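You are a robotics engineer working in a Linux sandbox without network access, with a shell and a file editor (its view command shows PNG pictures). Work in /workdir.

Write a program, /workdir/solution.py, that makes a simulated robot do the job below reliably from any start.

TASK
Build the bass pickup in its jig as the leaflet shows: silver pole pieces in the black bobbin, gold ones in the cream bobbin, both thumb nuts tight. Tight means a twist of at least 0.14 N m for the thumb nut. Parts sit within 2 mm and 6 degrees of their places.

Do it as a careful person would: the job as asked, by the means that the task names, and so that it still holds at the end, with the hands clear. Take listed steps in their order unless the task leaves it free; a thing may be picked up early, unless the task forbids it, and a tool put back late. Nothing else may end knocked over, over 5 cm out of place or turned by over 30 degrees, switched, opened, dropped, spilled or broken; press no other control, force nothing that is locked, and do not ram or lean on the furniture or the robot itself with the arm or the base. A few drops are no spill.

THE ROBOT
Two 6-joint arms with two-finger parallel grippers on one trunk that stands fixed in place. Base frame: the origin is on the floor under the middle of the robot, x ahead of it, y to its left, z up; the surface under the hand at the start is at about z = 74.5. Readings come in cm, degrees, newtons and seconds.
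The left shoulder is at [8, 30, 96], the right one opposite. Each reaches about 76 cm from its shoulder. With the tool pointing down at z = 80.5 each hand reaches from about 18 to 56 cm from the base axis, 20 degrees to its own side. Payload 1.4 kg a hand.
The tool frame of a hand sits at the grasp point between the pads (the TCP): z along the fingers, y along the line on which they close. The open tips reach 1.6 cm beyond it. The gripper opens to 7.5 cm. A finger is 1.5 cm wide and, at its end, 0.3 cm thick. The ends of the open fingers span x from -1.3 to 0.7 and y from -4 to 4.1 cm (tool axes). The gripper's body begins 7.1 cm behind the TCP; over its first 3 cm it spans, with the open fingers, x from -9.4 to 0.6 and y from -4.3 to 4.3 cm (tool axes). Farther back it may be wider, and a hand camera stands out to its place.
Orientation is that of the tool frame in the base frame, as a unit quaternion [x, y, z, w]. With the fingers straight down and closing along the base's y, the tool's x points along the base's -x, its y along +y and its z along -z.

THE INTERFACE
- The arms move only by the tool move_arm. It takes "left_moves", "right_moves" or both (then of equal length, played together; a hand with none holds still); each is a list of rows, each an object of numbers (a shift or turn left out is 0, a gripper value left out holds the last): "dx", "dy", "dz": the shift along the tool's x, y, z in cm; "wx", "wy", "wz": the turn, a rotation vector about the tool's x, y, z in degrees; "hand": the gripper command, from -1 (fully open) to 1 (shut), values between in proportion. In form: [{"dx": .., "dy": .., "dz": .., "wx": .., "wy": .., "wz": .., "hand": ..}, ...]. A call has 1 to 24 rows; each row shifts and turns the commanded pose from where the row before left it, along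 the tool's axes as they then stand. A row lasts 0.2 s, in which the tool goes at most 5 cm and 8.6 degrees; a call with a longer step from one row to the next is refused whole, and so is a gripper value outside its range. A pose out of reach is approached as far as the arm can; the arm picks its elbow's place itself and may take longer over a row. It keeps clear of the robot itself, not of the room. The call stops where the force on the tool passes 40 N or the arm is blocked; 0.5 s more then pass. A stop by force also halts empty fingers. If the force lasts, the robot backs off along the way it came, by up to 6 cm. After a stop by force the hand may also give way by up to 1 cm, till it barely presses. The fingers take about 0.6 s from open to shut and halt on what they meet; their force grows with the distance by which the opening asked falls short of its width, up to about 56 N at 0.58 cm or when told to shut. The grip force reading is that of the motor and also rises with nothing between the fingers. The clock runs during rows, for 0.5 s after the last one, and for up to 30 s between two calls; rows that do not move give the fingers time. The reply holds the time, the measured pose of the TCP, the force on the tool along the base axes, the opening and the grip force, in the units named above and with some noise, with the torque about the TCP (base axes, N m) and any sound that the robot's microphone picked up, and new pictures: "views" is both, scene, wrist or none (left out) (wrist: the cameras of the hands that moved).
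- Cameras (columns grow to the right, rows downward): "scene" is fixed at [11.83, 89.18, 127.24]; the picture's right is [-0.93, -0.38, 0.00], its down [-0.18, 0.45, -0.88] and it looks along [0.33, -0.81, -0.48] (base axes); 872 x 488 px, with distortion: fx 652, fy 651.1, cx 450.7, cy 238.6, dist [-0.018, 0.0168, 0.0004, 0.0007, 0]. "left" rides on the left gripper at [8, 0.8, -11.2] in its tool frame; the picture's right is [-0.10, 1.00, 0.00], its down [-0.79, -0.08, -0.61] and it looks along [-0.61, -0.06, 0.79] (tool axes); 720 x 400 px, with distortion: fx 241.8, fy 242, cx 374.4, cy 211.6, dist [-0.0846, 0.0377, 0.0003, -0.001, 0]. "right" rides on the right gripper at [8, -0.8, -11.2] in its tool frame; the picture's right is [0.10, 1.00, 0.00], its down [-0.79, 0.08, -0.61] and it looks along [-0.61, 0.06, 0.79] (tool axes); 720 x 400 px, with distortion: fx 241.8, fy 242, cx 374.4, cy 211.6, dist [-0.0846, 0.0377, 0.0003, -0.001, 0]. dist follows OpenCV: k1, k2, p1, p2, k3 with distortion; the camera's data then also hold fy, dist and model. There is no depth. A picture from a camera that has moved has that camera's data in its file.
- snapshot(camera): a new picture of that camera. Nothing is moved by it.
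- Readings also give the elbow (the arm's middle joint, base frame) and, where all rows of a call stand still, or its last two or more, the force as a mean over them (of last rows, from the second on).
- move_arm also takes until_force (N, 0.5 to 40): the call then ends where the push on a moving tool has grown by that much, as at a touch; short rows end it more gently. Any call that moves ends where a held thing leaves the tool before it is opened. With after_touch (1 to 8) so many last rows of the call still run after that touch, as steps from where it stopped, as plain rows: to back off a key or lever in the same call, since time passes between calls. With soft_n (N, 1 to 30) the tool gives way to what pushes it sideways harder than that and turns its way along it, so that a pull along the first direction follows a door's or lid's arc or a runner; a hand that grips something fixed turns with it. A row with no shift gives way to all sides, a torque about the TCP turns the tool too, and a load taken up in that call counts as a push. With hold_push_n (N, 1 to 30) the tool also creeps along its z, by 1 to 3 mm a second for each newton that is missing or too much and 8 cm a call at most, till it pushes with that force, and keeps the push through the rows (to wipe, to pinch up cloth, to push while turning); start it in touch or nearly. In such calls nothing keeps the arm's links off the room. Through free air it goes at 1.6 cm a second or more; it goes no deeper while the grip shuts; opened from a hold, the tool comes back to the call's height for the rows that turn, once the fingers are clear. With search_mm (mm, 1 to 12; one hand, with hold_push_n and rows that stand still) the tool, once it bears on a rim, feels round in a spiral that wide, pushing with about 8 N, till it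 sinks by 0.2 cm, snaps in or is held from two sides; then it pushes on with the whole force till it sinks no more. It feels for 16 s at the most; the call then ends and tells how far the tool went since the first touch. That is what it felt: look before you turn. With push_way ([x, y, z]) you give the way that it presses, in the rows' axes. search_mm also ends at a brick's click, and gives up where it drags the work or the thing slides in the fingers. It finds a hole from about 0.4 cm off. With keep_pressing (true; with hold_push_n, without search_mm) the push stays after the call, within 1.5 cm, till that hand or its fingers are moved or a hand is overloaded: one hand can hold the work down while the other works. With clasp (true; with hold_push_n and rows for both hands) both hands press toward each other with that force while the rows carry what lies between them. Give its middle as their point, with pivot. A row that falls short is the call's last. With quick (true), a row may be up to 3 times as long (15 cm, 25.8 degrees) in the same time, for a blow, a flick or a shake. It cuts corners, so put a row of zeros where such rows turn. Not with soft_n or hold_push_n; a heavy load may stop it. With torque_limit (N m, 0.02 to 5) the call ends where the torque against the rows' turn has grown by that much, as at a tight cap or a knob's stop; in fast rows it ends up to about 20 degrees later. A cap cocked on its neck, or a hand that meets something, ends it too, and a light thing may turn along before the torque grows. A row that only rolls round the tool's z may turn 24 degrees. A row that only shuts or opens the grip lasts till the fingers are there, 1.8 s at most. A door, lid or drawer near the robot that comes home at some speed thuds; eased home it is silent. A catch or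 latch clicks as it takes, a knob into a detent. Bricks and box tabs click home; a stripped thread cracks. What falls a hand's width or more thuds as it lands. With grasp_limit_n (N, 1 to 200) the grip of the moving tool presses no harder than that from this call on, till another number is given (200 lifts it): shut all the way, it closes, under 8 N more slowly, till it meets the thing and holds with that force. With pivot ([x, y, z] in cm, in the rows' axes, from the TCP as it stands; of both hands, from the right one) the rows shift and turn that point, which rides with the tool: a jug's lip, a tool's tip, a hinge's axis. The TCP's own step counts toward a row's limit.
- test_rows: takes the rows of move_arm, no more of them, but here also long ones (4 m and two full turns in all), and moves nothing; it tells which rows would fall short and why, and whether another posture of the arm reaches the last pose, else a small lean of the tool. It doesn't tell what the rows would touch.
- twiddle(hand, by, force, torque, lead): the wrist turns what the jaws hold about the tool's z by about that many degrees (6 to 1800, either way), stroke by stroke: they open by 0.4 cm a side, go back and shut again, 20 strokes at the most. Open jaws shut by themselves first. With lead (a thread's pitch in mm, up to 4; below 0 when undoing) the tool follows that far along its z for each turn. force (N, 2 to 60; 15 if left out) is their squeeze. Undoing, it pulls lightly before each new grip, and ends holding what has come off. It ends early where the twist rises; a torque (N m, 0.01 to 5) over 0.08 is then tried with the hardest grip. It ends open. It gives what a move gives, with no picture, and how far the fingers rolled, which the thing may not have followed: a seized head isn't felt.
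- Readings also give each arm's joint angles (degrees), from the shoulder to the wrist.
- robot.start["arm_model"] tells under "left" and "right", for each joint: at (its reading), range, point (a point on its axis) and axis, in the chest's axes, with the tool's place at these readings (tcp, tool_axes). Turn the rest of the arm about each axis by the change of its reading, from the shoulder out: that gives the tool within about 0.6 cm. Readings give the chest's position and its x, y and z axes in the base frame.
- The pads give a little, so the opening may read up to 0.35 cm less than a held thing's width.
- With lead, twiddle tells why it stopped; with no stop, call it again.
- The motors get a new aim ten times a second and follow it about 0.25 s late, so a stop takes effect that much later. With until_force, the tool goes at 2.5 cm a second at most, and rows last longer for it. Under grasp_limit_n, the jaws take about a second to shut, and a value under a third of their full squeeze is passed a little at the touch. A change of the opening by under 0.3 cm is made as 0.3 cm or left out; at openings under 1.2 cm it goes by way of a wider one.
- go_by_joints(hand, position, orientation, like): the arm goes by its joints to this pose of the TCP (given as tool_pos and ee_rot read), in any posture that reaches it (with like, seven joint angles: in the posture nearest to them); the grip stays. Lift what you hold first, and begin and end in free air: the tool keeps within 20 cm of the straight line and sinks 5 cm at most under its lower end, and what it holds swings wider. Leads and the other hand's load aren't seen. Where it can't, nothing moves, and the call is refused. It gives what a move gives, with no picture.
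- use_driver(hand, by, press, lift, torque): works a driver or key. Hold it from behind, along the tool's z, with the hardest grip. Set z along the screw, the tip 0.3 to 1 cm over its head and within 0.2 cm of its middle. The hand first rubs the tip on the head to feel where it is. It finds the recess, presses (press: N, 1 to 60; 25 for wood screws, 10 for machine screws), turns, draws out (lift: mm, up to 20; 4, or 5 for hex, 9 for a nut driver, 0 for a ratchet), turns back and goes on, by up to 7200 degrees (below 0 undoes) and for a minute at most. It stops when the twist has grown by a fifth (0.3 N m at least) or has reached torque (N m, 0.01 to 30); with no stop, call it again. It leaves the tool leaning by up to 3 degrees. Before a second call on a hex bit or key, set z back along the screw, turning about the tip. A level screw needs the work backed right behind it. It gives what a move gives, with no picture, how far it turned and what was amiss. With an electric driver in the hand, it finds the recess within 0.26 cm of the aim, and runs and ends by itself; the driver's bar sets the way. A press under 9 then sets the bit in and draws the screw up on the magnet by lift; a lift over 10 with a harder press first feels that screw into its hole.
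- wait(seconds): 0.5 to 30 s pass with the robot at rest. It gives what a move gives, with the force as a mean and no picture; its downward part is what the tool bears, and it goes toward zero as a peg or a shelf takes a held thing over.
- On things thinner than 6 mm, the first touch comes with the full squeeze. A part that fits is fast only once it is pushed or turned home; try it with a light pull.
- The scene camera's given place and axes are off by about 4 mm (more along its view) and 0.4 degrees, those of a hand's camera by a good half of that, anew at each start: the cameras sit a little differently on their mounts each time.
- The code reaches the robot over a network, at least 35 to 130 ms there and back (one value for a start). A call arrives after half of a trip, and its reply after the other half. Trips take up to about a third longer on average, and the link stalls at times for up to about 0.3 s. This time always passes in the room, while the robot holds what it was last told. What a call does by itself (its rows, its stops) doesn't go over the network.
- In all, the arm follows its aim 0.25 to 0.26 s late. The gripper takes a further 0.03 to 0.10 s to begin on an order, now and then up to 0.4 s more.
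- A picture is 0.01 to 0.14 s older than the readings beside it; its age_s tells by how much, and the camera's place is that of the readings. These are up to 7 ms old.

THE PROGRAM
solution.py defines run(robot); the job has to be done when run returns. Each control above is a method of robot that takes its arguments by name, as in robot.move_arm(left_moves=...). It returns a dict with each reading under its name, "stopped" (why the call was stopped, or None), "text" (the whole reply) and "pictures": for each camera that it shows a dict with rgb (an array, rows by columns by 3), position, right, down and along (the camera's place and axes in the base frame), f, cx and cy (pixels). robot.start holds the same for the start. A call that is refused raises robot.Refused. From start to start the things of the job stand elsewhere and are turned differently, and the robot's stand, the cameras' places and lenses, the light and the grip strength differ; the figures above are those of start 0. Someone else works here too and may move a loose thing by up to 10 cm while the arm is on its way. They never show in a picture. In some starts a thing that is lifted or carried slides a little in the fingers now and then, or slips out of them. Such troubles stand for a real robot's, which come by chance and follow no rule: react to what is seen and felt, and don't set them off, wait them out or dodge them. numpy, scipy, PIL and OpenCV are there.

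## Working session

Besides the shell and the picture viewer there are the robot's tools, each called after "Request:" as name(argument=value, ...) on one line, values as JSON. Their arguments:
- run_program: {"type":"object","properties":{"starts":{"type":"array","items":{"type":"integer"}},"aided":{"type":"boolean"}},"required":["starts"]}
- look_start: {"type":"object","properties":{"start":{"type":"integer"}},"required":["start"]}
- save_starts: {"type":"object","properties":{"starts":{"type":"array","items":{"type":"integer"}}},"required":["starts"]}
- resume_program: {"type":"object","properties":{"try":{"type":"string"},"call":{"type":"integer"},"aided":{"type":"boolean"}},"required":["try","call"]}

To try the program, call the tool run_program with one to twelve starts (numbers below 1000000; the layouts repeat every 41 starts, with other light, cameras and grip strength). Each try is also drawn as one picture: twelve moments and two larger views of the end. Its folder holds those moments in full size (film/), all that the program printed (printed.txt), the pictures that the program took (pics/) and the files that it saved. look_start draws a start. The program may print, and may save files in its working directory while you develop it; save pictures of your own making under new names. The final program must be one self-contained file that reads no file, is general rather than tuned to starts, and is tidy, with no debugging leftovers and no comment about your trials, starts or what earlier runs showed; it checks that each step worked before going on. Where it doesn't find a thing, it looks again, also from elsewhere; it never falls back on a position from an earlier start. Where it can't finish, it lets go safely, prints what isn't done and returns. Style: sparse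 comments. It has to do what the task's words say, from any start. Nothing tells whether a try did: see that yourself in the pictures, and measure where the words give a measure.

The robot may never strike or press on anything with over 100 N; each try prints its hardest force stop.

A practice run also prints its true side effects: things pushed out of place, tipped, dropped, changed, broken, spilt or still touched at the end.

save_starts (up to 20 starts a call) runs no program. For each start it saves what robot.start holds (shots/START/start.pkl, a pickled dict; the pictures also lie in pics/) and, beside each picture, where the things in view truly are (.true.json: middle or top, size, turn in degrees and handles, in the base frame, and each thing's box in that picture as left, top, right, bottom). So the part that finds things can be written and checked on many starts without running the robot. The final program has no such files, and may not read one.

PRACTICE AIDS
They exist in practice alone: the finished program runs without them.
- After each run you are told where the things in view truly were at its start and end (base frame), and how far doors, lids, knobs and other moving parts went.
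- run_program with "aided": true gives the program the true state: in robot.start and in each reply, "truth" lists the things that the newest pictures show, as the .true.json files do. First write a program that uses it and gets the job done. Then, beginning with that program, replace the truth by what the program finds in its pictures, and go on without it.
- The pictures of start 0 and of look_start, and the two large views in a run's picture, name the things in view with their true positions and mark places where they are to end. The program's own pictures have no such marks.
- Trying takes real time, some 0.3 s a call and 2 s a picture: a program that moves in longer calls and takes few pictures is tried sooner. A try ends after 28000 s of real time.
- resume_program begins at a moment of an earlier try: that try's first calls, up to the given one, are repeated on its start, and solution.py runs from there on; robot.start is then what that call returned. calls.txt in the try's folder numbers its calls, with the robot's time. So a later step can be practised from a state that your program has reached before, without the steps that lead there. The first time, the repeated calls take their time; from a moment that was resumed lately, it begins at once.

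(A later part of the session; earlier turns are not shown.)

```bash
cd /workdir; ./lg 058_start25 "drag" 200 | head -13; ./lg 058_start4 "drag " 200 | head -10;  ./lg 058_start4 "drag " 200 | tail -14; ./lg 058_start25 "drag " 200 | tail -9; cat src/plan.py
```

```text
== 058_start25
drag bobbin [8.26 9.85 0.69] gain 15.7 ('left', array([-1.66, 28.76,  0.67]), np.float64(-152.0), array([-15.49,  69.84,  63.4 ,  -8.88, -17.2 , -86.68]))
  drag from [ 0.12 -0.05  0.03  0.03  0.02  0.4 ] [-15.97  69.37  63.49  -8.6  -16.99 -86.7 ] TRUE[-0.06 -0.05 -0.09] t0 y-43 #65
  drag to [-0.08  0.   -0.61  0.   -0.39 -0.08] [ -0.13  48.99 113.56 -37.98 -17.31 -86.8 ] TRUE[-11.34   6.24  -0.97] t0 y-52 #69
drag bobbin [8.2  9.97 0.64] gain 15.6 ('left', array([-1.61, 24.17,  0.63]), np.float64(-147.0), array([-15.8 ,  69.58,  63.93,  -9.35, -16.99, -86.53]))
  drag from [ 0.13  0.22  0.09 -0.13  0.09  0.17] [-15.62  69.13  64.48  -9.11 -17.2  -86.7 ] TRUE[-0.    0.03 -0.04] t0 y-41 #84
  drag to [ 0.05 -0.22 -0.3  -0.02 -0.21  0.01] [ -4.72  49.14 113.17 -38.   -17.1  -86.8 ] TRUE[-11.39  10.83  -0.93] t0 y-52 #87
drag bobbin [ 8.1  10.13  0.65] gain 15.6 ('left', array([ 0.12, 25.6 ,  0.64]), np.float64(-154.0), array([-15.69,  69.2 ,  64.81,  -9.76, -17.01, -86.54]))
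  drag from [-0.05 -0.14  0.   -0.02  0.01  0.18] [-15.52  68.93  65.21 -10.1  -17.2  -86.7 ] TRUE[-0.1  -0.03 -0.05] t0 y-40 #102
  drag to [ 0.16 -0.11 -0.31 -0.03 -0.13 -0.14] [ -3.    51.33 108.08 -35.   -17.2  -87.  ] TRUE[-13.12   9.4   -0.94] t0 y-52 #105
drag bobbin [ 8.04 10.34  0.63] gain 15.6 ('left', array([-0.96, 27.57,  0.61]), np.float64(27.0), array([-16.3 ,  69.56,  63.16,  -4.15,  15.43, 103.17]))
  drag from [ 0.11  0.14 -0.01 -0.03 -0.02  0.26] [-16.3   69.35  62.89  -3.41  15.8  103.3 ] TRUE[-0.14 -0.04 -0.03] t0 y-37 #121
  drag to [ 0.39 -0.46  0.7   0.17  0.3   0.05] [ -2.08  49.88 109.79 -31.21  16.61 103.4 ] TRUE[-12.04   7.43  -0.91] t0 y-52 #124
== 058_start4
drag bobbin [15.4   9.64 -0.24] gain -1.2 ('left', array([14.89, 15.6 , -0.26]), np.float64(6.0), array([-12.19,  73.89,  60.01,  -6.5 ,  19.32, 100.19]))
  drag from [-0.09  0.06  0.01  0.   -0.07  0.34] [-11.99  73.72  59.6   -5.7   19.3  100.2 ] TRUE[-0.   -0.04 -0.06] t0 y-1 #68
  drag to [-0.21 -0.34 -0.03  0.1  -0.03  0.02] [ -7.18  71.63  67.43 -11.89  19.2  100.2 ] TRUE[ 0.51 -5.1  -0.04] t0 y0 #70
drag bobbin [15.54 10.45 -0.27] gain -1.1 ('left', array([14.87, 17.9 , -0.28]), np.float64(-174.0), array([-11.46,  74.07,  59.54,  -6.34,  19.36, 100.1 ]))
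  drag from [-0.06  0.15 -0.09 -0.1  -0.14  0.25] [-11.29  73.72  59.89  -6.01  19.3  100.2 ] TRUE[-0.14  0.05 -0.03] t0 y0 #81
  drag to [ 0.09 -0.38  0.38  0.09  0.15  0.07] [ -5.22  71.08  68.6  -12.6   19.8  100.2 ] TRUE[ 0.63 -6.7  -0.02] t0 y1 #83
drag bobbin [15.51 11.21 -0.23] gain -1.1 ('left', array([14.92, 17.67, -0.24]), np.float64(6.0), array([  -9.02,   73.53,   61.36,   -8.07,  -14.88, -103.91]))
  drag from [-0.08  0.14  0.18 -0.02 -0.07  0.46] [  -8.89   72.8    61.57   -7.52  -15.   -103.9 ] TRUE[-0.01 -0.01 -0.07] t0 y1 #98
  drag to [ 0.07 -0.51 -0.75  0.1  -0.2  -0.01] [  -3.59   71.28   68.77  -13.61  -15.7  -104.7 ] TRUE[ 0.58 -5.97 -0.06] t0 y1 #100
  drag from [ 0.01 -0.08 -0.02  0.   -0.09  0.56] [ -1.53  69.73  62.48  -5.31 -14.81 -74.  ] TRUE[-0.09 -0.03 -0.09] t0 y0 #405
  drag to [ 0.05 -1.29 -0.36  0.42 -0.25  0.62] [  0.45  70.74  63.41  -8.39 -14.99 -74.2 ] TRUE[ 0.37 -0.8  -0.02] t0 y-1 #406
drag bobbin [15.06 24.15 -0.22] gain 3.9 ('left', array([13.7 , 37.55, -0.31]), np.float64(7.0), array([-0.2 , 74.38, 48.3 ,  8.83, 18.58, 56.24]))
  drag from [-0.01 -0.   -0.05  0.   -0.09  0.41] [-0.01 74.   48.39  9.19 18.7  56.2 ] TRUE[-0.06 -0.05 -0.08] t0 y-1 #417
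  drag to [ 0.04 -0.64 -0.02  0.2  -0.01  0.36] [11.27 74.93 49.07  6.87 18.59 56.01] TRUE[0.5  0.05 0.01] t0 y15 #419
drag bobbin [14.28 37.67 -0.22] gain 17.7 ('left', array([ 0.97, 36.98, -0.26]), np.float64(104.0), array([  8.15,  72.09,  60.35,  -0.92,  18.4 , 100.86]))
  drag from [-0.13  0.12  0.02  0.06 -0.09  0.29] [  8.37  71.83  60.12  -0.19  18.49 101.  ] TRUE[-0.08 -0.07 -0.08] t0 y14 #430
  drag to [ 0.27  0.26  0.4  -0.16  0.24 -0.22] [ 10.69  50.32 113.3  -31.6   19.2  101.1 ] TRUE[12.93  0.62 -0.04] t0 y14 #433
drag bobbin [13.99 37.65 -0.23] gain 17.4 ('left', array([-1.81, 36.89, -0.26]), np.float64(-81.0), array([ 8.73, 71.48, 58.92,  0.92, 17.95, 85.55]))
  drag from [ 0.08 -0.37 -0.01  0.08 -0.01  0.65] [ 9.03 70.8  59.29  0.99 18.01 85.5 ] TRUE[-0.09 -0.05 -0.07] t0 y14 #448
  drag to [ 0.14  0.09  0.28 -0.09  0.17 -0.12] [ 12.02  46.02 119.59 -33.8   18.5   85.7 ] TRUE[12.71  0.51 -0.04] t0 y3 #451
drag bobbin [10.89 37.48 -0.21] gain 5.4 ('left', array([-3.  , 34.84, -0.24]), np.float64(106.0), array([ 9.13, 65.77, 65.54,  4.19, 16.94, 71.56]))
  drag from [-0.    0.26  0.07 -0.08  0.01  0.39] [ 9.23 65.23 65.56  5.04 16.91 71.59] TRUE[ 0.01 -0.08 -0.09] t0 y3 #466
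  drag to [ 0.28 -1.65  0.09  0.65  0.01  0.63] [  9.79  42.15 118.1  -26.09  17.39  72.  ] TRUE[ 1.    0.56 -0.06] t0 y-35 #469
drag bobbin [-0.96 18.35  0.67] gain -0.7 ('left', array([-2.04, 19.09,  0.63]), np.float64(4.0), array([-10.56,  57.1 ,  69.25,  16.43,  -0.47,   0.31]))
  drag from [-0.04 -0.48  0.02  0.16 -0.23  0.67] [-10.47  56.71  68.81  16.9   -0.49   0.5 ] TRUE[-0.04 -0.05 -0.07] t0 y-8 #1104
  drag to [-0.44 -1.09 -0.4   0.56 -0.51  0.5 ] [-10.08  54.88  74.88  11.89  -0.89   0.4 ] TRUE[ 0.84 -0.59 -0.03] t0 y-7 #1105
drag bobbin [-1.21 18.47  0.68] gain -0.7 ('left', array([-1.98, 17.27,  0.64]), np.float64(0.0), array([-10.52,  56.42,  70.54,  15.81,  -0.45,   0.37]))
  drag from [-0.02 -0.06  0.06  0.03  0.02  0.58] [-10.15  56.05  70.18  16.67  -0.61   0.3 ] TRUE[ 0.01  0.03 -0.08] t0 y-7 #1116
  drag to [-0.01 -0.83  0.75  0.47  0.6   0.46] [-11.22  55.53  73.61  12.9   -0.31   0.3 ] TRUE[ 0.68  0.93 -0.04] t0 y-7 #1117
drag bobbin [-1.3  18.18  0.68] gain -0.7 ('left', array([-1.44, 19.54,  0.65]), np.float64(1.0), array([-8.93, 56.18, 71.1 , 15.51, -0.48,  0.39]))
  drag from [-0.09 -0.28  0.18  0.04 -0.01  0.52] [-8.74 55.69 71.15 15.86 -0.61  0.5 ] TRUE[-0.    0.02 -0.08] t0 y-7 #1128
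  drag to [-0.49 -0.79 -0.49  0.35 -0.6   0.43] [-7.8  55.24 74.3  12.49 -1.    0.5 ] TRUE[ 0.14 -1.04 -0.05] t0 y-7 #1129
from detect import *


def turns(axis, angles):
    return np.array([frame(rot(np.multiply(axis, a))) for a in angles])


def on_pad(P):
    """Whether points (tool axes) lie on the inner face of a finger."""
    return (P[..., 2] < 1.6) & (P[..., 2] > -1.5) & (P[..., 0] < 0.65) & (P[..., 0] > np.interp(-P[..., 2], -SECTIONS[0], SECTIONS[1]))


class Grasps:
    """Ways to hold a part, and the turns that leave it looking the same.

    Each has a tool pose in the part's frame, a width, a cost, and the step (tool axes) that draws the fingers out of holes.
    """

    def __init__(self, rows, alike):
        self.poses, self.widths, self.costs, self.exits = (np.array(column) for column in zip(*rows))
        self.alike = alike


def round_grasps(width, span, heights, deepest, leans):
    """The pads lie along the axis, between the ends of span; the tips reach no more than deepest past it if the part lies."""
    axis = np.outer(np.linspace(*span, 40), [0, 0, 1])
    for lean in leans:
        R = tool(0, lean)
        pad, way = R @ [0, 0, 1.05], np.sign(lean)
        past = (way * (FINGER_POINTS @ R.T - pad)[:, 0]).max()
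        for back in [0.0] + [past - deepest] * int(20 < abs(lean) < 160 and past > deepest + 0.05):
            for height in heights:
                G = frame(R, np.array([-way * back, 0, height]) - pad)
                touch = on_pad(move(inv(G), axis)).mean() * (span[1] - span[0])
                if touch > 0.45:
                    yield G, width, 2.5 * max(1.0 - touch, 0) + back, np.zeros(3)


def rough_grasps(width, span, heights):
    """Pinches by the pads' margins, for tight places, and at a slant that the part gives way to, for far ones."""
    axis = np.outer(np.linspace(*span, 20), [0, 0, 1])
    for lean, back, height, slant in np.r_[lattice(range(-90, 91, 10), (-0.8, -0.55, -0.3, 0.3, 0.55, 0.8), heights, [0]),
                                           lattice(range(40, 66, 5), (0, -0.3), heights, (-40, -28, 28, 40))]:
        R = tool(0, lean)
        G = frame(R, np.array([back, 0, 0]) - R @ [0, 0, 1.05])
        touch = min(on_pad(move(inv(G), axis + (x, 0, -height))).mean() for x in (-0.15, 0.15)) * (span[1] - span[0])
        if touch > 0.25:
            yield frame(rot([slant, 0, 0]), (0, 0, height)) @ G, width, 2.5 * max(1.0 - touch, 0) + abs(slant) / 20, np.zeros(3)


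def end_grasps(length, offsets):
    """The pads close on the ends of a round part that lies."""
    for way, offset in lattice((1, -1), offsets):
        R = rot([90 * way, 0, 0])
        yield frame(R, -R @ [offset, 0, 1.35]), length, 0.5 + abs(offset), np.zeros(3)


def side_grasps(across, bottom):
    """The pads close across the width."""
    for lean, offset in lattice(np.arange(-52.5, 53, 7.5), (0, 1.5, -1.5, 3, -3)):
        R = tool(90, lean)
        G = frame(R, (0, offset - (R @ [0, 0, 1.2])[1], bottom - (FINGER_POINTS @ R.T)[:, 2].min()))
        yield G, across, abs(lean) / 60 + (offset / 2.2) ** 2, np.zeros(3)


def face_grasps():
    """The pads close on the faces of a bobbin that stands on its side with its x upward."""
    for G, width, cost, step in side_grasps(1.3, 0.1):
        for turn in HALF_TURN:
            yield frame(LYING) @ turn @ G, width, cost, step


def hole_grasps(top, rows):
    """The front corners of the fingers dip into the outer holes of a row and pinch what lies between them."""
    for lean, x in lattice(np.arange(20, 56, 5), rows):
        R, slope = tool(0, lean), math.tan(math.radians(lean))
        depth = min(0.4, 0.95 / (slope + 1 / slope))
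        corner = np.array([x + depth * (slope - 1 / slope) / 2, 0, top - depth])
        yield frame(R, corner - R @ FINGER_CORNER), 4.7, 4 * (0.4 - depth), R.T @ [0, 0, 0.9]


SPINS, HALF_TURN = turns([0, 0, 1], range(0, 360, 10)), turns([0, 0, 1], (0, 180))
BOTH_ENDS = turns([0, 1, 0], (0, 180))
GRASPS = {"pole": Grasps([*round_grasps(0.95, (-1.0, 1.0), (-0.1, 0.3, 0.6, 0.9, 1.2), 0.38, range(-90, 91, 5)), *end_grasps(2.2, [0])],
                         (BOTH_ENDS[:, None] @ SPINS).reshape(-1, 4, 4)),
          "nut": Grasps([*round_grasps(2.15, (0.5, 1.5), (0.7, 0.95, 1.2, 1.5), 0.8, range(-175, 181, 5)), *end_grasps(3.0, (0, 0.6, -0.7))], SPINS),
          "bobbin": Grasps([*side_grasps(2.2, -0.3), *hole_grasps(0.65, [0])], (BOTH_ENDS[:, None] @ HALF_TURN).reshape(-1, 4, 4)),
          "cover": Grasps([*side_grasps(5.35, -0.1), *hole_grasps(1.05, [ROW, -ROW])], HALF_TURN)}
ROUGH_GRASPS = {"pole": Grasps([*rough_grasps(0.95, (-1.0, 1.0), (0.1, 0.6, 1.0)), *end_grasps(2.2, (-0.7, -0.4, 0.4, 0.65))], GRASPS["pole"].alike),
                "nut": Grasps([*rough_grasps(2.15, (0.5, 1.5), (0.8, 1.3)), *end_grasps(3.0, (-1.0, 0.8))], SPINS)}
FACE_GRASPS = Grasps(face_grasps(), np.eye(4)[None])


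def all_costs(arm, room, grasps, at, spare=0.7, least=0.04):
    """The costs and the tool's poses for a part at this pose, by the part's turns and the grasps."""
    T = at @ grasps.alike[:, None] @ grasps.poses
    cost = np.where((T[..., 2, 2] < -0.4) & (np.abs(T[..., 2, 1]) < 0.75), 0.0, np.inf)
    on = np.isfinite(cost)
    sight = unit(placed(T[on], arm.mount[None, :3, 3])[:, 0] - at[:3, 3])[:, 2]
    cost[on] = arm.strain(T[on]) + 3 * T[on][:, 2, 1] ** 2 + 2 * np.maximum(T[on][:, 2, 2] + 0.85, 0) + 3 * np.maximum(0.7 - sight, 0) ** 2
    for width in np.unique(grasps.widths):
        on = (cost < 12) & (grasps.widths == width)
        if on.any():
            cost[on] += room.crowding(T[on], width, spare, least)
    return np.where(cost < 12, cost, np.inf), T


def reach_costs(*args, **options):
    """The least cost of each grasp, and the tool's pose for it."""
    cost, T = all_costs(*args, **options)
    best = cost.argmin(0), np.arange(cost.shape[1])
    return cost[best], T[best]


def slides(room, shape, T):
    """Where a flat part gets to as one of its holes is drawn along a line. Gives the lines' ends, the poses there and how tight the ways are."""
    T = max(T @ GRASPS[shape.name].alike, key=lambda T: T[2, 2])
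    holes = np.array([rim[:, 0].mean(0) for rim, _ in shape.holes if abs(rim[:, 0, 1].mean()) < 4 and rim[0, 0, 2] > 0])
    level, foot = move(T, shape.points)[:, 2].min(), shape.points[shape.points[:, 2] < shape.points[:, 2].min() + 0.01]
    number, heading = lattice(range(len(holes)), np.radians(np.arange(0, 360, 7.5))).T
    holes, step = holes[number.astype(int)], 0.5 * np.c_[np.cos(heading), np.sin(heading)]
    start, yaw = move(T, holes), np.full(len(holes), math.degrees(math.atan2(-T[0, 1], T[1, 1])))
    going, free, tight, found = np.full(len(holes), True), np.full(len(holes), False), np.zeros(len(holes)), []
    for k in range(1, 45):
        lever = placed(hinge(2, yaw, 0), holes[:, None])[:, 0]
        yaw = yaw + np.degrees((lever[:, 0] * step[:, 1] - lever[:, 1] * step[:, 0]) / (shape.radius ** 2 / 4 + (lever[:, :2] ** 2).sum(1)))
        end = np.c_[start[:, :2] + k * step, holes[:, 2] + level - foot[0, 2]]
        poses = hinge(2, yaw, end - placed(hinge(2, yaw, 0), holes[:, None])[:, 0])
        clear = room.gaps(poses, foot - 0.25 * unit(foot * [4, 1, 0]), [0])[0] > -0.3
        going &= clear | ~free & (k < 12)
        free, tight = clear, np.maximum(tight, room.gaps(poses, foot, [2])[0] < -1.1)
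        on = going & clear & (support(poses[:, 0, 3], poses[:, 1, 3]) > level - 0.3) & (k > 2)
        found.append((start[on], end[on], poses[on], tight[on]))
    return [np.concatenate(column) for column in zip(*found)]
```

View /workdir/runs/058_start25/film.png

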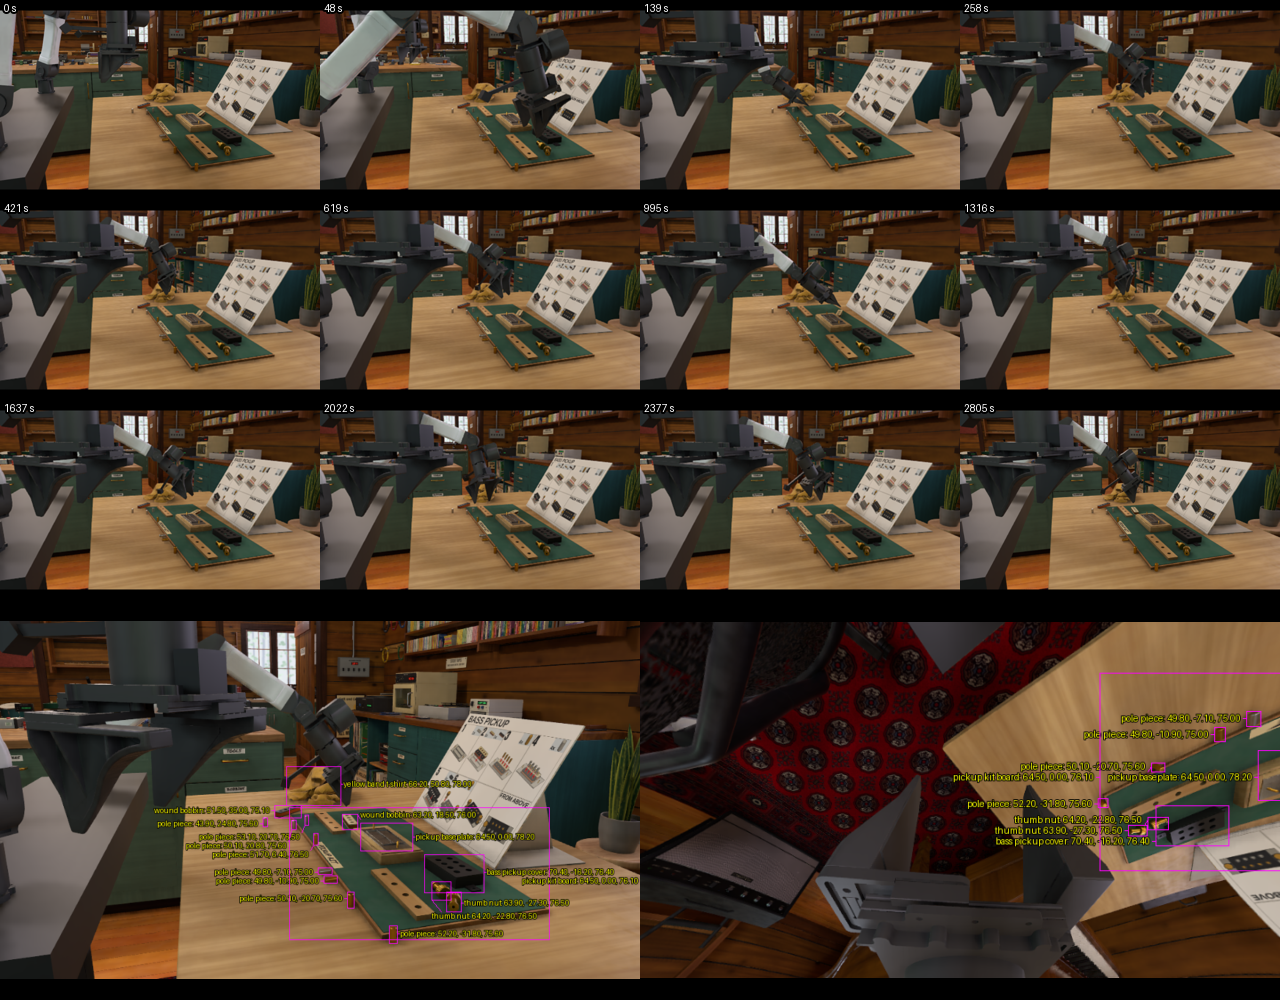

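```bash
cd /workdir; cat src/arm.py src/room.py; cat tmp/far2.py tmp/far3.py
```

```text
from board import *

# A finger's outline as its camera sees it (tool axes, y from the pad outward).
FINGER = np.array([(0.825, 1.664, -4.2), (0.74, 0.629, -1.481), (0.717, 0.16, 1.219), (0.602, -0.055, 1.29), (-0.379, -0.072, 1.24),
                   (-1.572, -0.094, -0.206), (-3.648, 0.045, -2.523)])
SMALLEST_STEP = np.array([0.03, 0.04, 0.06, 0.08, 0.1, 0.3])
JITTER = np.array([0.05, 0.1, 0.08, 0.12, 0.12, 0.15])
FULL_OPENING = 7.5
BEAM = ((-20.0, -44.5, 70.0), (14.6, 44.5, 86.6))
HAND_CORNERS = np.r_[lattice([7.4, 10.7], [-2.1, 2.1], [-10.3, -13.2]), lattice([-9.4, 0.7], [-6.5, 6.5], [-5.5, -10.0])]


def finger_edges(width):
    out = []
    for s in (1, -1):
        Y = (FINGER + [0, width / 2, 0]) * [1, s, 1]
        ways = [(0, s, 0)] * 2 + [(0.6, 0, 0.8)] + [(0, -s, 0)] * 3
        out += [segment(a, b, way, 0.25) for a, b, way in zip(Y, Y[1:], ways)]
    return np.concatenate(out)


def finger_border(inner, outer):
    top = inner.max(-1)
    return (np.ptp(inner, axis=-1) < 0.3 * top + 8) & (top < 110) & (outer.sum(-1) > 1.25 * inner.sum(-1))


def gravity_torques(hand, q):
    T, chain = forward(hand, q, True)
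    p = [link[:3, 3] for link in chain]
    masses = [((p[1] + p[2]) / 2, 1.3, 1), ((p[2] + p[3]) / 2, 1.0, 2), (p[4], 0.7, 3), (move(T, [-4.4, 0, -11]), 0.9, 5)]
    return np.array([sum(np.cross(c - p[j], [0, 0, -0.0981 * m]) @ chain[j][:3, JOINT_AXES[j]] for c, m, last in masses if j <= last)
                     for j in range(6)])


def twist(T, origin):
    """The turn and shift, in outer axes, that take origin to T."""
    return np.r_[rotvec(T[:3, :3] @ origin[:3, :3].T), T[:3, 3] - origin[:3, 3]]


class Arm:
    """One arm. A Kalman filter learns from the pictures where the hand truly is for given readings.

    Its state: base (6), joint zeros (6), joint sag (6), joint play (6), camera mount (6), passing joint errors (6), zoom.
    """

    def __init__(self, robot, hand, board):
        self.robot, self.hand, self.board = robot, hand, board
        self.q, self.slack = None, np.zeros(6)
        self.passing = np.array([0.12, 0.12, 0.15, 0.2, 0.25, 0.25])
        self.x = np.r_[np.zeros(12), 0, 0.1, 0.1, 0.7, 0.7, 0, np.zeros(19)]
        self.P = np.diag(np.r_[0.2, 0.2, 0.5, 0.8, 0.8, 0.4, [2.5] * 6, 0, 0.1, 0.15, 0.5, 0.8, 0, 0.1, 0.03, 0.03, 0.05, 0.15, 0.15,
                               [0.4] * 3, [0.4] * 3, self.passing, 0.7] ** 2)
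        self.take(robot.start)
        self.command, self.lag, self.sag = None, np.array([0.27, 0.95, 0.52, 0.5, 0.53, 0.4]), np.array([0, -0.15, -0.13, 0, 0, 0])
        self.given_mount = inv(self.read) @ View(robot.start["pictures"][hand]).given
        self.mount, self.mount_spread = self.given_mount.copy(), np.diag([0.15, 0.15, 0.15, 0.45, 0.25, 0.5, 0.001]) ** 2

    def take(self, reply):
        self.reply, self.width = reply, reply[self.hand + "_grip_width"]
        s, a = SIDE[self.hand], reply[self.hand + "_joint angles"]
        q = np.array([-s * a[0], a[1], a[3], a[4], s * (a[5] - 90), s * a[6]])
        T, chain = forward(self.hand, q, True)
        J = np.radians([np.cross(link[:3, k], T[:3, 3] - link[:3, 3]) for link, k in zip(chain, JOINT_AXES)]).T
        q = q + J.T @ np.linalg.solve(J @ J.T + 0.04 * np.eye(3), reply[self.hand + "_tool_pos"] - T[:3, 3])
        self.read = forward(self.hand, q)
        if self.q is not None:
            self.slack = np.clip(self.slack + (q - self.q) / 0.25, -1, 1)
            keep = np.ones(37)
            keep[30:36] = np.exp(-np.linalg.norm(q - self.q) / 40 - np.abs(q - self.q).clip(0, 1) / 8)
            self.x, self.P = self.x * keep, self.P * np.outer(keep, keep)
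            self.P[30:36, 30:36] += np.diag(self.passing ** 2 * (1 - keep[30:36] ** 2))
        self.q = q

    def camera_at(self, q, x=None, torques=None):
        x = self.x if x is None else x
        torques = gravity_torques(self.hand, q) if torques is None else torques
        T = forward(self.hand, q + x[6:12] + x[12:18] * torques + x[18:24] * self.slack + x[30:36])
        return frame(rot(x[:3]), x[3:6]) @ inv(self.board) @ T @ self.given_mount @ frame(rot(x[24:27]), x[27:30])

    def tool_at(self, q):
        return self.camera_at(q) @ inv(self.mount)

    @property
    def pose(self):
        return self.tool_at(self.q)

    def reading_for(self, T):
        """The read pose at which the tool is truly at T."""
        read = self.board @ T
        for _ in range(4):
            read = read @ inv(self.tool_at(joints(self.hand, read)[0])) @ T
        return read

    def strain(self, T):
        """How awkward the arm's posture is with the tool at these poses; inf where it cannot get."""
        x = self.x
        hand = self.mount @ inv(self.given_mount @ frame(rot(x[24:27]), x[27:30]))
        q, stretch = joints(self.hand, self.board @ inv(frame(rot(x[:3]), x[3:6])) @ T @ hand)
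        q = q - x[6:12] - x[12:18] * gravity_torques(self.hand, [0, 45, 70, 45, 0, 0])
        spare = np.minimum(q - JOINT_LOW, JOINT_HIGH - q)[..., [0, 1, 3, 4, 5]].min(-1)
        cost = np.maximum(stretch - 45.5, 0) ** 2 / 6 + np.maximum(1 - spare / 12, 0) ** 2 * 2 + np.maximum(q[..., 2] - 140, 0) / 15
        fine = (stretch < LONGEST) & (spare > 0) & (q[..., 2] < JOINT_HIGH[2])
        P = placed(forward(self.hand, q[fine]), HAND_CORNERS)
        fine[fine] = np.maximum(P - BEAM[1], BEAM[0] - P).max(-1).min(-1) > 1.7
        return np.where(fine, cost, np.inf)

    def look(self, picture=None):
        """Takes a picture and learns the hand's place from the board in it."""
        view = View(picture or self.robot.snapshot(camera=self.hand)["pictures"][self.hand])
        torques = gravity_torques(self.hand, self.q)
        view.T, view.f = self.camera_at(self.q), view.f * (1 + self.x[36] / 100)
        H = np.zeros((7, 37))
        H[:6] = np.stack([twist(self.camera_at(self.q, self.x + d, torques), view.T) for d in 0.01 * np.eye(37)], 1) / 0.01
        H[6, 36] = 1
        S = H @ self.P @ H.T + np.diag([0.03, 0.03, 0.03, 0.01, 0.01, 0.01, 0.01]) ** 2
        doubt = math.sqrt(np.trace(S[:3, :3])) * 4.2 + math.sqrt(np.trace(S[3:6, 3:6])) * 10
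        change, spread, view.agree = fit_camera(view, S, max(2 * doubt, 10))
        view.spread, view.change = spread, change
        K = self.P @ H.T @ np.linalg.inv(S)
        self.x, self.P = self.x + K @ change, self.P - K @ (S - spread) @ K.T
        left = twist(view.T, self.camera_at(self.q))
        self.x = self.x + K @ np.r_[left, 0]
        if self.width > FULL_OPENING - 0.1:
            self.find_fingers(view)
        view.tool = view.T @ inv(self.mount)
        view.hands = [(view.tool, self.width)]
        return view

    def find_fingers(self, view):
        def measure(view, reach):
            E = finger_edges(self.width)
            uv, n, ok = in_picture(view, E)
            off, contrast = seek(view, uv, n, reach, finger_border)
            ok &= contrast > 0
            return E[ok, 0], (uv + off[:, None] * n)[ok], n[ok]

        seen, zoom, view.T = view.T, view.f, self.mount
        _, spread, agree = fit_camera(view, self.mount_spread, 60 * math.sqrt(self.mount_spread[5, 5]), measure)
        if agree > 45:
            self.mount, self.mount_spread = view.T, spread + np.diag([0.01] * 6 + [0]) ** 2
        view.T, view.f = seen, zoom

    def play(self, commands, openings={}, **options):
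        """Sends commanded poses (base frame) as rows, with openings by their numbers. Gives the reason if the call was stopped.

        The robot keeps two decimals of a row, so the command is followed in those too.
        """
        rows, last = [], self.command
        for number, T in enumerate(commands):
            start, d = last, twist(T, last)
            n = max(1, math.ceil(max(np.linalg.norm(d[:3]) / 8.3, np.linalg.norm(d[3:]) / 4.8)))
            for k in range(n):
                step = inv(last) @ shifted(start, d * (k + 1) / n)
                row = np.r_[step[:3, 3], rotvec(step[:3, :3])].round(2)
                rows.append(dict(zip(("dx", "dy", "dz", "wx", "wy", "wz"), row.tolist())))
                last = last @ frame(rot(row[3:]), row[:3])
            if number in openings:
                rows[-1]["hand"] = float(np.clip(1 - 2 * openings[number] / FULL_OPENING, -1, 1))
        for k in range(0, len(rows), 24):
            self.take(self.robot.move_arm(**{self.hand + "_moves": rows[k:k + 24]}, **options))
            if self.reply["stopped"]:
                stopped = self.reply["stopped"]
                self.sync()
                return stopped
        self.command = last
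        if max(joints(self.hand, T)[1] for T in commands) > LONGEST - 0.2:
            self.sync()
        return None

    def sync(self):
        """Makes the commanded pose known again."""
        self.command = self.read
        try:
            self.take(self.robot.go_by_joints(hand=self.hand, position=self.read[:3, 3].tolist(),
                                              orientation=Rotation.from_matrix(self.read[:3, :3]).as_quat().tolist()))
        except self.robot.Refused as refusal:
            print("Refused:", refusal)

    def drag(self, q):
        """How far each joint trails its command; the shoulder's friction grows with its load."""
        return self.lag * [1, 0.3 + 0.078 * abs(gravity_torques(self.hand, q)[1]), 1, 1, 1, 1]

    def follow(self, path, free=True, **options):
        """Leads the joints through the readings in path, each commanded ahead by what its friction holds it back."""
        lead = np.clip((joints(self.hand, self.command)[0] - self.q - self.sag) / self.drag(self.q), -1, 1)
        lead = np.where(np.abs(path[-1] - self.q) < SMALLEST_STEP, 0, lead)
        commands, last, start = [], self.q, self.q
        for q in path:
            lead, last = np.clip(lead + (q - last) / SMALLEST_STEP * 2 * (np.abs(np.array(path) - start).max(0) > SMALLEST_STEP), -1, 1), q
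            commands.append(forward(self.hand, q + lead * self.drag(q) + self.sag))
        stopped = self.play(commands, **options)
        if free and not stopped and np.linalg.norm(twist(forward(self.hand, last), self.read)[3:]) > 0.6:
            note("  short", last - self.q, self.q)
            self.sync()
            return "the arm fell short" if np.abs(last - self.q).max() > 4 else None
        if free and not stopped and last[2] > 50:
            short = np.clip(last - self.q, -0.5, 0.5) * (np.abs(lead) > 0.99) * (np.abs(self.q - start) > 1.0)
            self.lag, self.sag = np.clip(self.lag + 0.1 * short * lead, 0.1, 2.0), self.sag + 0.08 * short
        return stopped

    def joints_for(self, T):
        return np.clip(joints(self.hand, self.reading_for(T))[0], JOINT_LOW - 1, JOINT_HIGH + 1)

    def line(self, T, step=1.5, **options):
        start = self.pose
        d = twist(T, start)
        n = max(1, math.ceil(max(np.linalg.norm(d[:3]) / (4 * step), np.linalg.norm(d[3:]) / step)))
        return self.follow([self.joints_for(shifted(start, d * k / n)) for k in range(1, n + 1)], **options)

    def sunk(self, q, point, height):
        """The joints q with the shoulder turned till a point of the tool is at this height."""
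        q, step = q.copy(), np.array([0, 0.1, 0, 0, 0, 0])
        for _ in range(2):
            a, b = (move(self.tool_at(p), point)[2] for p in (q, q + step))
            q += step * (height - a) / (b - a)
        return q

    def sink(self, point, height):
        """Moves by the shoulder alone, so that the other joints stay where their friction holds them."""
        goal = self.sunk(self.q, point, height)
        n = 1 + int(abs(move(self.pose, point)[2] - height) / 0.3)
        return self.follow([self.q + (goal - self.q) * (k + 1) / n for k in range(n)], free=False)

    def aim(self, points, goals, tolerance=0.04, tries=10):
        """Inches a few joints till sinking will bring the points of the tool onto their goals. Gives the miss that is left."""
        points, goals = np.atleast_2d(points), np.atleast_2d(goals)
        middle, height, extra = points.mean(0), goals[:, 2].mean(), np.zeros(6)

        def entry(q):
            return move(self.tool_at(self.sunk(q, middle, height)), points)[:, :2].ravel()

        for k in range(tries + 1):
            for more in (0.0, 0.2, 0.4):
                if not 0.15 < move(self.pose, middle)[2] - height < 1.0:
                    self.sink(middle, height + 0.5 + more)
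            miss = goals[:, :2].ravel() - entry(self.q)
            worst = np.linalg.norm(miss.reshape(-1, 2), axis=1).max()
            if worst < tolerance or k == tries:
                return worst
            J = np.stack([entry(self.q + 0.1 * step) - entry(self.q) for step in np.eye(6)], 1) / 0.1
            rise = np.array([move(self.tool_at(self.q + 0.1 * step) - self.pose, middle)[2] for step in np.eye(6)]) / 0.1
            lever, plans = np.linalg.norm(J, axis=0) / math.sqrt(len(points)), []
            for chosen in ([5, 2], [5, 3], [0, 2], [0, 3], [5, 0]) if len(points) == 1 else ([0, 2, 5], [0, 3, 5], [0, 2, 4], [0, 3, 4]):
                d = np.zeros(6)
                d[chosen] = np.linalg.lstsq(J[:, chosen], miss, rcond=None)[0]
                d *= np.abs(d) * lever > 0.6 * tolerance
                plans.append((np.linalg.norm(miss - J @ d) + (d != 0) @ (JITTER * lever) + 0.2 * abs(rise @ d) + 0.02 * np.abs(d).sum(), d))
            d, before = min(plans, key=lambda plan: plan[0])[1], self.q
            command = self.q + self.sag + d + np.sign(d) * (0.55 + extra) * self.drag(self.q)
            command[1] -= 0.4 * (k % 2)
            self.play([forward(self.hand, command)])
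            extra = np.where((self.q - before) * d < 0.3 * d ** 2, extra + 0.2, 0)
            note("    aim %.2f" % worst, d, self.q - before)

    def grip(self, width, force=200):
        return self.play([self.command], {0: width}, grasp_limit_n=force)
from shapes import *


def raised(T, dz):
    return frame(None, (0, 0, dz)) @ T


# Sections of a finger: z, back edge, thickness.
FINGER_SECTIONS = [(1.6, -0.6, 0.3), (1.2, -0.9, 0.34), (0.8, -1.25, 0.4), (0.4, -1.6, 0.46), (0.0, -1.9, 0.52), (-0.6, -2.4, 0.62),
                   (-1.3, -3.05, 0.75), (-2.3, -3.9, 1.1), (-3.3, -5.0, 1.5), (-4.2, -6.2, 1.85), (-5.5, -9.4, 2.4)]
SECTIONS, FINGER_CORNER = np.array(FINGER_SECTIONS).T, np.array([0.65, 0, 1.6])
FINGER_POINTS = np.array([(x, y, z) for z, back, thick in FINGER_SECTIONS for x in np.linspace(0.65, back, 4)
                          for y in (0.0, 0.3 + (thick - 0.3) * (1 - 0.6 * (0.65 - x) / (0.65 - back)))])
TIP_POINTS = np.array([(x, s * np.interp(-z, -SECTIONS[0], SECTIONS[2]), z) for z in np.arange(1.6, -0.3, -0.15) for s in (1, -1)
                       for x in np.linspace(0.65, np.interp(-z, -SECTIONS[0], SECTIONS[1]), 3)])
BODY_POINTS = np.concatenate([lattice(np.linspace(-9.4, 0.7, 6), np.linspace(-4.3, 4.3, 6), [-7.0, -10.0]),
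                              lattice([-14.0, -9.0, -4.4, -1.4], [-3.0, 0.0, 3.0], [-14.0, -17.0, -20.0]),
                              lattice([7.4, 9.0, 10.7], [-2.1, -0.7, 0.7, 2.1], [-10.3, -13.2]), lattice([2.0, 3.5, 5.0, 6.5], [0.0], [-11.0])])


def finger_points(*widths):
    return np.concatenate([(FINGER_POINTS + [0, w / 2, 0]) * [1, s, 1] for w in widths for s in (1, -1)])


POSTS = [((-1.0, y - 7, 70.0), (13.0, y + 7, 104.0)) for y in (30, -30)]


def support(x, y):
    """The height of the table, the board and its fittings."""
    z = np.full(np.shape(x), TABLE, np.float32)
    for lo, hi in [BOARD] + RACKS + [JIG, JIG_RIM]:
        z[(x > lo[0]) & (x < hi[0]) & (y > lo[1]) & (y < hi[1])] = hi[2]
    return z


class Room:
    """Height maps of all that the hands must keep clear of, grown sideways by each of MARGINS."""

    CELL, CORNER, MARGINS = 0.125, np.array([-60.0, -75.0]), (0.14, 0.4, 1.0)

    def __init__(self, board):
        x, y = np.meshgrid(*(np.arange(c, -c, self.CELL) for c in self.CORNER), indexing="ij")
        bx, by = move(board, np.stack([x, y, 0 * x], -1)).transpose(2, 0, 1)[:2]
        leaflet = np.clip(2.0 * (x - 17.6) + TABLE, TABLE, 27.0) * (np.abs(y) < 33)
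        shirt = np.clip(1.3 * (12.0 - np.hypot(x - 1.0, y - 52.0)) + TABLE, TABLE, 8.8)
        beam = np.where((bx < BEAM[1][0]) & (np.abs(by) < BEAM[1][1]), BEAM[1][2] - FELT_HEIGHT, TABLE)
        posts = np.where((np.hypot(bx - 6, np.abs(by) - 30) < 6.5) | (np.hypot(bx + 4, by) < 6), 50.0, TABLE)
        piano = np.where((y < -58) & (x > -6), 30.0, TABLE)
        self.fixed = np.float32(np.max([support(x, y), np.where(leaflet > 0, leaflet, TABLE), shirt, beam, posts, piano], 0))
        self.update([])

    def update(self, things):
        z = self.fixed.copy()
        for shape, T in things:
            for solid in shape.solids:
                P = move(T, solid.points)
                cells = np.int32(np.round((P[:, 1::-1] - self.CORNER[::-1]) / self.CELL))
                lo = np.maximum(cells.min(0), 0)
                patch = z[lo[1]:cells[:, 1].max() + 1, lo[0]:cells[:, 0].max() + 1]
                if patch.size:
                    mask = cv2.fillConvexPoly(np.zeros(patch.shape, np.uint8), cv2.convexHull(cells - lo), 1) > 0
                    patch[mask] = np.maximum(patch[mask], P[:, 2].max())
        sizes = [2 * round(m / self.CELL) + 1 for m in self.MARGINS]
        self.maps = [cv2.dilate(z, cv2.getStructuringElement(cv2.MORPH_ELLIPSE, (n, n))) for n in sizes]

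    def gaps(self, T, P, levels):
        """For poses T, the least height of the points P over the maps of these levels."""
        W = P @ np.swapaxes(T[..., :3, :3], -1, -2) + T[..., None, :3, 3]
        cell = np.clip(np.rint((W[..., :2] - self.CORNER) / self.CELL).astype(int), 0, np.array(self.fixed.shape) - 1)
        return [(W[..., 2] - self.maps[k][cell[..., 0], cell[..., 1]]).min(-1) for k in levels]

    def crowding(self, T, width, spare, least=0.04):
        """What it costs that hands at poses T, shut on this width or opened by spare, are near something; inf if they touch."""
        tight, = self.gaps(T, finger_points(width, width + spare), [0])
        easy, = self.gaps(T, finger_points(width + 2 * spare), [1])
        body, = self.gaps(T, BODY_POINTS, [2])
        return np.where((tight > least) & (body > 0.6 + 2 * least), 1.0 * (easy < 0) + np.maximum(0.2 - tight, 0) * 3 + np.maximum(2 - body, 0), np.inf)

    def clearance(self, T, width, load=None):
        return self.gaps(T, np.concatenate([finger_points(width), BODY_POINTS] + ([] if load is None else [load])), [2])[0]
import sys; sys.path.insert(0,'/workdir/src'); sys.path.insert(0,'/workdir/tmp')
from xp import *
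import bench,json,glob
Arm.sync=lambda s:None
Arm.look=lambda s,p=None:None
import rig
class Fake:
    def __init__(s,i): s.start=pickle.load(open(f'/workdir/shots/{i}/start.pkl','rb'))
def items(i): return list({(t['name'],tuple(t['centre'])):t for f in glob.glob(f'/workdir/shots/{i}/pics/*.true.json') for t in json.load(open(f))['things']}.values())
def ideal(i):
    it=items(i)
    b=[t for t in it if t['name'] in('pickup baseplate','pickup kit board')]
    B=true_board([dict(b[0],name='pickup kit board')]) if b else find_board(View(Fake(i).start['pictures']['scene'])); rig.find_board=lambda v:B; j=Job(Fake(i))
    for t in it:
        if t['name'] not in SH: continue
        sh=SH[t['name']]; c=move(inv(B),t['centre']); yaw=t['yaw']-rotvec(B[:3,:3])[2]
        if sh in (BOBBIN,COVER):
            T=frame(rot([0,0,yaw+90]),c)
            if t['tilt']>80: T=T@frame(rot([0,90,0]))
            elif t['tilt']>2:
                Ts=[frame(rot([0,0,a])@rot([t['tilt'],0,0])@rot([0,0,-a])@T[:3,:3],c) for a in range(0,360,3)]
                def pen(T): P=move(T,np.r_[sh.points,sh.skin[:,:3]]); return np.maximum(support(P[:,0],P[:,1])-P[:,2],0).max()
                T=min(Ts,key=pen)
        else: T=frame(rot([0,0,yaw])@rot([0,t['tilt'],0]),c)
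        p=next((p for p in j.parts if p.shape is sh and p.pose is None),None)
        if p: p.pose=T; p.sharp=True
    return j
GOAL={'bobbin':(.8,.4,3.9),'cover':(0,0,4.1),'nut':(0,STUD,4.5),'pole':(ROW,2.85,3.9)}
if __name__=='__main__':
  for i in range(41):
    j=ideal(i); n=sum(p.pose is not None for p in j.parts)
    if n<13: print(i,'known',n)
    for p in j.parts:
        if p.pose is None: continue
        b=move(j.board,p.pose[:3,3]); v=min((b[:2]-(6,s*30) for s in (1,-1)),key=np.linalg.norm); r=np.linalg.norm(v)
        j.map_room(p); g=GRASPS[p.shape.name]
        c=min((reach_costs(a,j.room,g,p.pose)[0]+g.costs).min() for a in j.arms.values())
        if c>5:
            ax=(j.board@p.pose)[:2,1]; a=np.degrees(np.arccos(abs(unit(ax)@unit(v))))
            print(i,'jig %.0f'%j.board[0,3],p.shape.name,p.pose[:3,3].round(1),'base',b[:2].round(1),'r %.1f'%r,'axis-radial %.0f'%a,'tilt %.0f'%np.degrees(np.arccos(p.pose[2,2])),'cost %.1f'%c,flush=True)
from far2 import *
import time
for i in map(int,sys.argv[1:]):
    j=ideal(i)
    for p in j.parts:
        if p.pose is None or p.shape is BOBBIN and abs(p.pose[2,2])<.5: continue
        j.map_room(p); g=GRASPS[p.shape.name]
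        for n in range(4):
            c=j.hardness(g,p.pose)[0]
            if c<4.5: break
            t=time.time(); print(i,p.shape.name,p.pose[:3,3].round(1),'hard %.1f'%c,end=' ')
            if p.shape.name in ROUGH_GRASPS:
                c,arm,T,k=j.hardness(ROUGH_GRASPS[p.shape.name],p.pose); print('rough %.1f'%c,arm.hand,joints(arm.hand,j.board@T)[0].round(),'%.1fs'%(time.time()-t)); break
            gain,arm,path,end=j.plan_drag(p)
            if arm is None: print('none'); break
            q,s=joints(arm.hand,j.board@path[0]); print('gain %.1f'%gain,arm.hand,'->',end[:3,3].round(1),'yaw',rotvec(p.pose[:3,:3])[2].round(),rotvec(end[:3,:3])[2].round(),'lean %.0f roll %.0f stretch %.1f'%(np.degrees(np.arccos(-path[0][2,2])),q[5],s),'hard %.1f'%j.hardness(g,end)[0],'%.1fs'%(time.time()-t),flush=True)
            if gain<0 and c<14: break
            p.pose=end
```

```bash
cd /workdir; cat src/kin.py src/rig.py
```

```text
import math

import cv2
import numpy as np
from scipy.spatial.transform import Rotation

note = print  # dev
SIDE = {"left": 1.0, "right": -1.0}
UPPER, FORE, FORE_BEND = 26.4, math.hypot(24.5, 6.0), math.degrees(math.atan2(6.0, 24.5))
DOWN = np.diag([-1.0, 1.0, -1.0])
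JOINT_LOW, JOINT_HIGH = np.array([-100, -80, 0, -86, -80, -115]), np.array([100, 114, 168, 86, 80, 115])
JOINT_AXES, LONGEST = (2, 1, 1, 1, 0, 2), 50.9


def rot(v):
    return cv2.Rodrigues(np.radians(np.asarray(v, float)))[0]


def rotvec(R):
    return np.degrees(Rotation.from_matrix(R).as_rotvec())


def frame(R=None, p=(0, 0, 0)):
    T = np.eye(4)
    if R is not None:
        T[:3, :3] = R
    T[:3, 3] = p
    return T


def inv(T):
    return frame(T[:3, :3].T, -T[:3, :3].T @ T[:3, 3])


def tool(yaw=0.0, lean=0.0, side=0.0):
    """Tool axes: fingers down, leaned forward about y, sideways about x, then turned about the vertical."""
    return rot([0, 0, yaw]) @ rot([side, 0, 0]) @ rot([0, -lean, 0]) @ DOWN


def joints(hand, T):
    """Joint angles (yaw, shoulder, elbow, pitch, wag, roll) and the stretch of the arm."""
    R, p = T[..., :3, :3], T[..., :3, 3]
    z = R[..., 2]
    w = p - 4.4 * R[..., 0] - 16.63 * z - [6.0, 30.0 * SIDE[hand], 96.0]
    a = np.arctan2(w[..., 1], w[..., 0])
    out = np.stack([np.cos(a), np.sin(a), 0 * a], -1)
    lat = np.stack([-np.sin(a), np.cos(a), 0 * a], -1)
    pitch = np.arctan2((z * out).sum(-1), -z[..., 2])
    wag = np.arcsin(np.clip((z * lat).sum(-1), -1, 1))
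    r = np.hypot(w[..., 0], w[..., 1]) - 2.0 - 7.4 * np.sin(pitch)
    h = w[..., 2] + 7.4 * np.cos(pitch)
    d = np.hypot(r, h)
    dc = np.clip(d, 2.0, LONGEST + 0.2)
    bend = np.degrees(np.arccos((dc ** 2 - UPPER ** 2 - FORE ** 2) / (2 * UPPER * FORE)))
    shoulder = np.degrees(np.arctan2(r, h) - np.arccos((dc ** 2 + UPPER ** 2 - FORE ** 2) / (2 * UPPER * dc)))
    elbow = bend + FORE_BEND
    wrist = 180.0 - shoulder - elbow - np.degrees(pitch)
    fwd = out * np.cos(pitch)[..., None] + np.sin(pitch)[..., None] * [0, 0, 1.0]
    roll = np.arctan2(-(R[..., 1] * fwd).sum(-1), -(R[..., 0] * fwd).sum(-1))
    return np.stack([np.degrees(a), shoulder, elbow, wrist, np.degrees(wag), np.degrees(roll)], -1), d


def hinge(axis, angle, at):
    """Poses that stand at a place and are turned by angles about one axis."""
    T, i, j = np.zeros(np.shape(angle) + (4, 4)), (axis + 1) % 3, (axis + 2) % 3
    T[..., axis, axis] = T[..., 3, 3] = 1
    T[..., i, i] = T[..., j, j] = np.cos(np.radians(angle))
    T[..., j, i] = np.sin(np.radians(angle))
    T[..., i, j], T[..., :3, 3] = -T[..., j, i], at
    return T


def forward(hand, q, links=False):
    """The tool's pose at joint angles q."""
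    angles, T, chain = np.subtract(q, [0, 0, 90, 90, 0, 0]), np.eye(4), []
    for k, at in enumerate([(6.0, 30.0 * SIDE[hand], 96.0), (2, 0, 0), (0, 0, 26.4), (24.5, 0, 6), (0, 0, -7.4), (0, 0, 0)]):
        T = T @ hinge(JOINT_AXES[k], angles[..., k], at)
        chain.append(T)
    T = T @ frame(DOWN, (-4.4, 0, -16.63))
    return (T, chain) if links else T
from plan import *

HANDS = tuple(SIDE)
SURVEYS = [((-20, -7, 6), (-32, -16, 0, 16, 32), 24, 0), ((-26, -13, 0, 13), (-40, -24, -8, 8, 24, 40), 20, 25),
           ((-21, -10, 1, 12), (-44, -31, -18, -6, 6, 18, 31, 44), 17, -25)]


class Trouble(Exception):
    """A step did not go as planned."""


class Rig:
    """The robot at its table: both arms and the way from place to place."""

    def __init__(self, robot):
        self.robot = robot
        self.board = find_board(View(robot.start["pictures"]["scene"]))
        self.room = Room(self.board)
        self.arms = {hand: Arm(robot, hand, self.board) for hand in HANDS}
        for hand, arm in self.arms.items():
            arm.look(robot.start["pictures"][hand])
            arm.sync()
        self.busy, self.surveys = set(HANDS), 0

    def use(self, hand):
        """Gives this arm, with the other one out of the way."""
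        for other in self.busy - {hand}:
            self.park(self.arms[other])
        if hand not in self.busy:
            self.arms[hand].sync()
        self.busy = {hand}
        return self.arms[hand]

    def park(self, arm):
        s = SIDE[arm.hand]
        self.travel(arm, inv(self.board) @ frame(tool(40 * s, 0), (23, 44 * s, 99)))

    def travel(self, arm, goal, load=None, opening=None):
        """Up, across by the joints at a height that is clear, and down."""
        start = arm.pose
        for height in np.arange(min(start[2, 3], goal[2, 3]), 32, 1.5):
            stops = [arm.joints_for(raised(T, max(height - T[2, 3], 0))) for T in (start, goal)]
            across = np.array([arm.tool_at(q) for q in self.between(arm, *stops, 3.0)])
            if self.room.clearance(across, max(arm.width, opening or 0), load).min() > 1.5:
                break
        path = [arm.q]
        for T in self.steps(start, max(height - start[2, 3], 0)):
            path.append(arm.joints_for(T))
        options = {} if opening is None else {"openings": {len(path) - 1: opening}, "grasp_limit_n": 200}
        path += self.between(arm, path[-1], stops[1], 7.0)
        path += [arm.joints_for(T) for T in self.steps(goal, max(height - goal[2, 3], 0))[-2::-1] + [goal]]
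        stopped = arm.follow(path[1:], **options)
        if stopped:
            raise Trouble(stopped)

    @staticmethod
    def steps(T, rise):
        n = math.ceil(rise / 2.0)
        return [raised(T, rise * (k + 1) / n) for k in range(n)]

    @staticmethod
    def between(arm, a, b, step):
        span = np.linalg.norm(forward(arm.hand, a)[:3, 3] - forward(arm.hand, b)[:3, 3])
        n = max(1, math.ceil(max(np.abs(b - a).max(), 2 * span) / step))
        return [a + (b - a) * (k + 1) / n for k in range(n)]

    def viewpoints(self, hand, target, distance, turn=0.0):
        """Poses from which the hand's camera has the target in free sight, the best first."""
        arm, back = self.arms[hand], inv(self.board)
        toward = np.asarray(target, float)[:2] - move(back, (6.0, 30.0 * SIDE[hand], 0))[:2]
        yaw, lean, far, row = lattice(np.arange(-60, 61, 15), np.arange(-20, 66, 5), [1, 1.2, 1.45, 1.75], [-0.3, -0.42, -0.55]).T
        T = np.tile(np.eye(4), (len(yaw), 1, 1))
        T[:, :3, :3] = Rotation.from_euler("ZY", np.c_[math.degrees(math.atan2(toward[1], toward[0])) + yaw, -lean], True).as_matrix() @ DOWN
        sight = np.einsum("nij,nj->ni", T[:, :3, :3] @ arm.mount[:3, :3], unit(np.c_[0 * row, row, 1 + 0 * row]))
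        T[:, :3, 3] = target - distance * far[:, None] * sight - T[:, :3, :3] @ arm.mount[:3, 3]
        cost = 0.3 * arm.strain(T) + np.abs(yaw - turn) / 30 + 6 * (1 + sight[:, 2]) + 2.5 * (far - 1) + 3 * np.abs(row + 0.42)
        cost[self.room.clearance(T, FULL_OPENING) < 2.5] = np.inf
        order = [k for k in np.argsort(cost) if np.isfinite(cost[k])]
        return T[order], cost[order]

    def view_from(self, arm, pose):
        try:
            self.travel(arm, pose, opening=FULL_OPENING)
        except Trouble as trouble:
            print("On the way to a viewpoint:", trouble)
        return arm.look()

    def survey(self):
        """Pictures of the whole table from both hands, each time from other places."""
        xs, ys, distance, turn = SURVEYS[self.surveys % len(SURVEYS)]
        self.surveys += 1
        targets = [(x, y, 0) for k, y in enumerate(ys) for x in xs[::1 if k % 2 else -1]]
        options = {hand: [self.viewpoints(hand, target, distance, turn * SIDE[hand]) for target in targets] for hand in HANDS}
        costs = {hand: np.array([np.min(cost, initial=np.inf) for _, cost in options[hand]]) for hand in HANDS}
        views = []
        for hand in HANDS:
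            arm = self.use(hand)
            for k in np.flatnonzero(costs[hand] < np.minimum(*costs.values()) + 1.5)[::int(SIDE[hand])]:
                views.append(self.view_from(arm, options[hand][k][0][0]))
        return views
```

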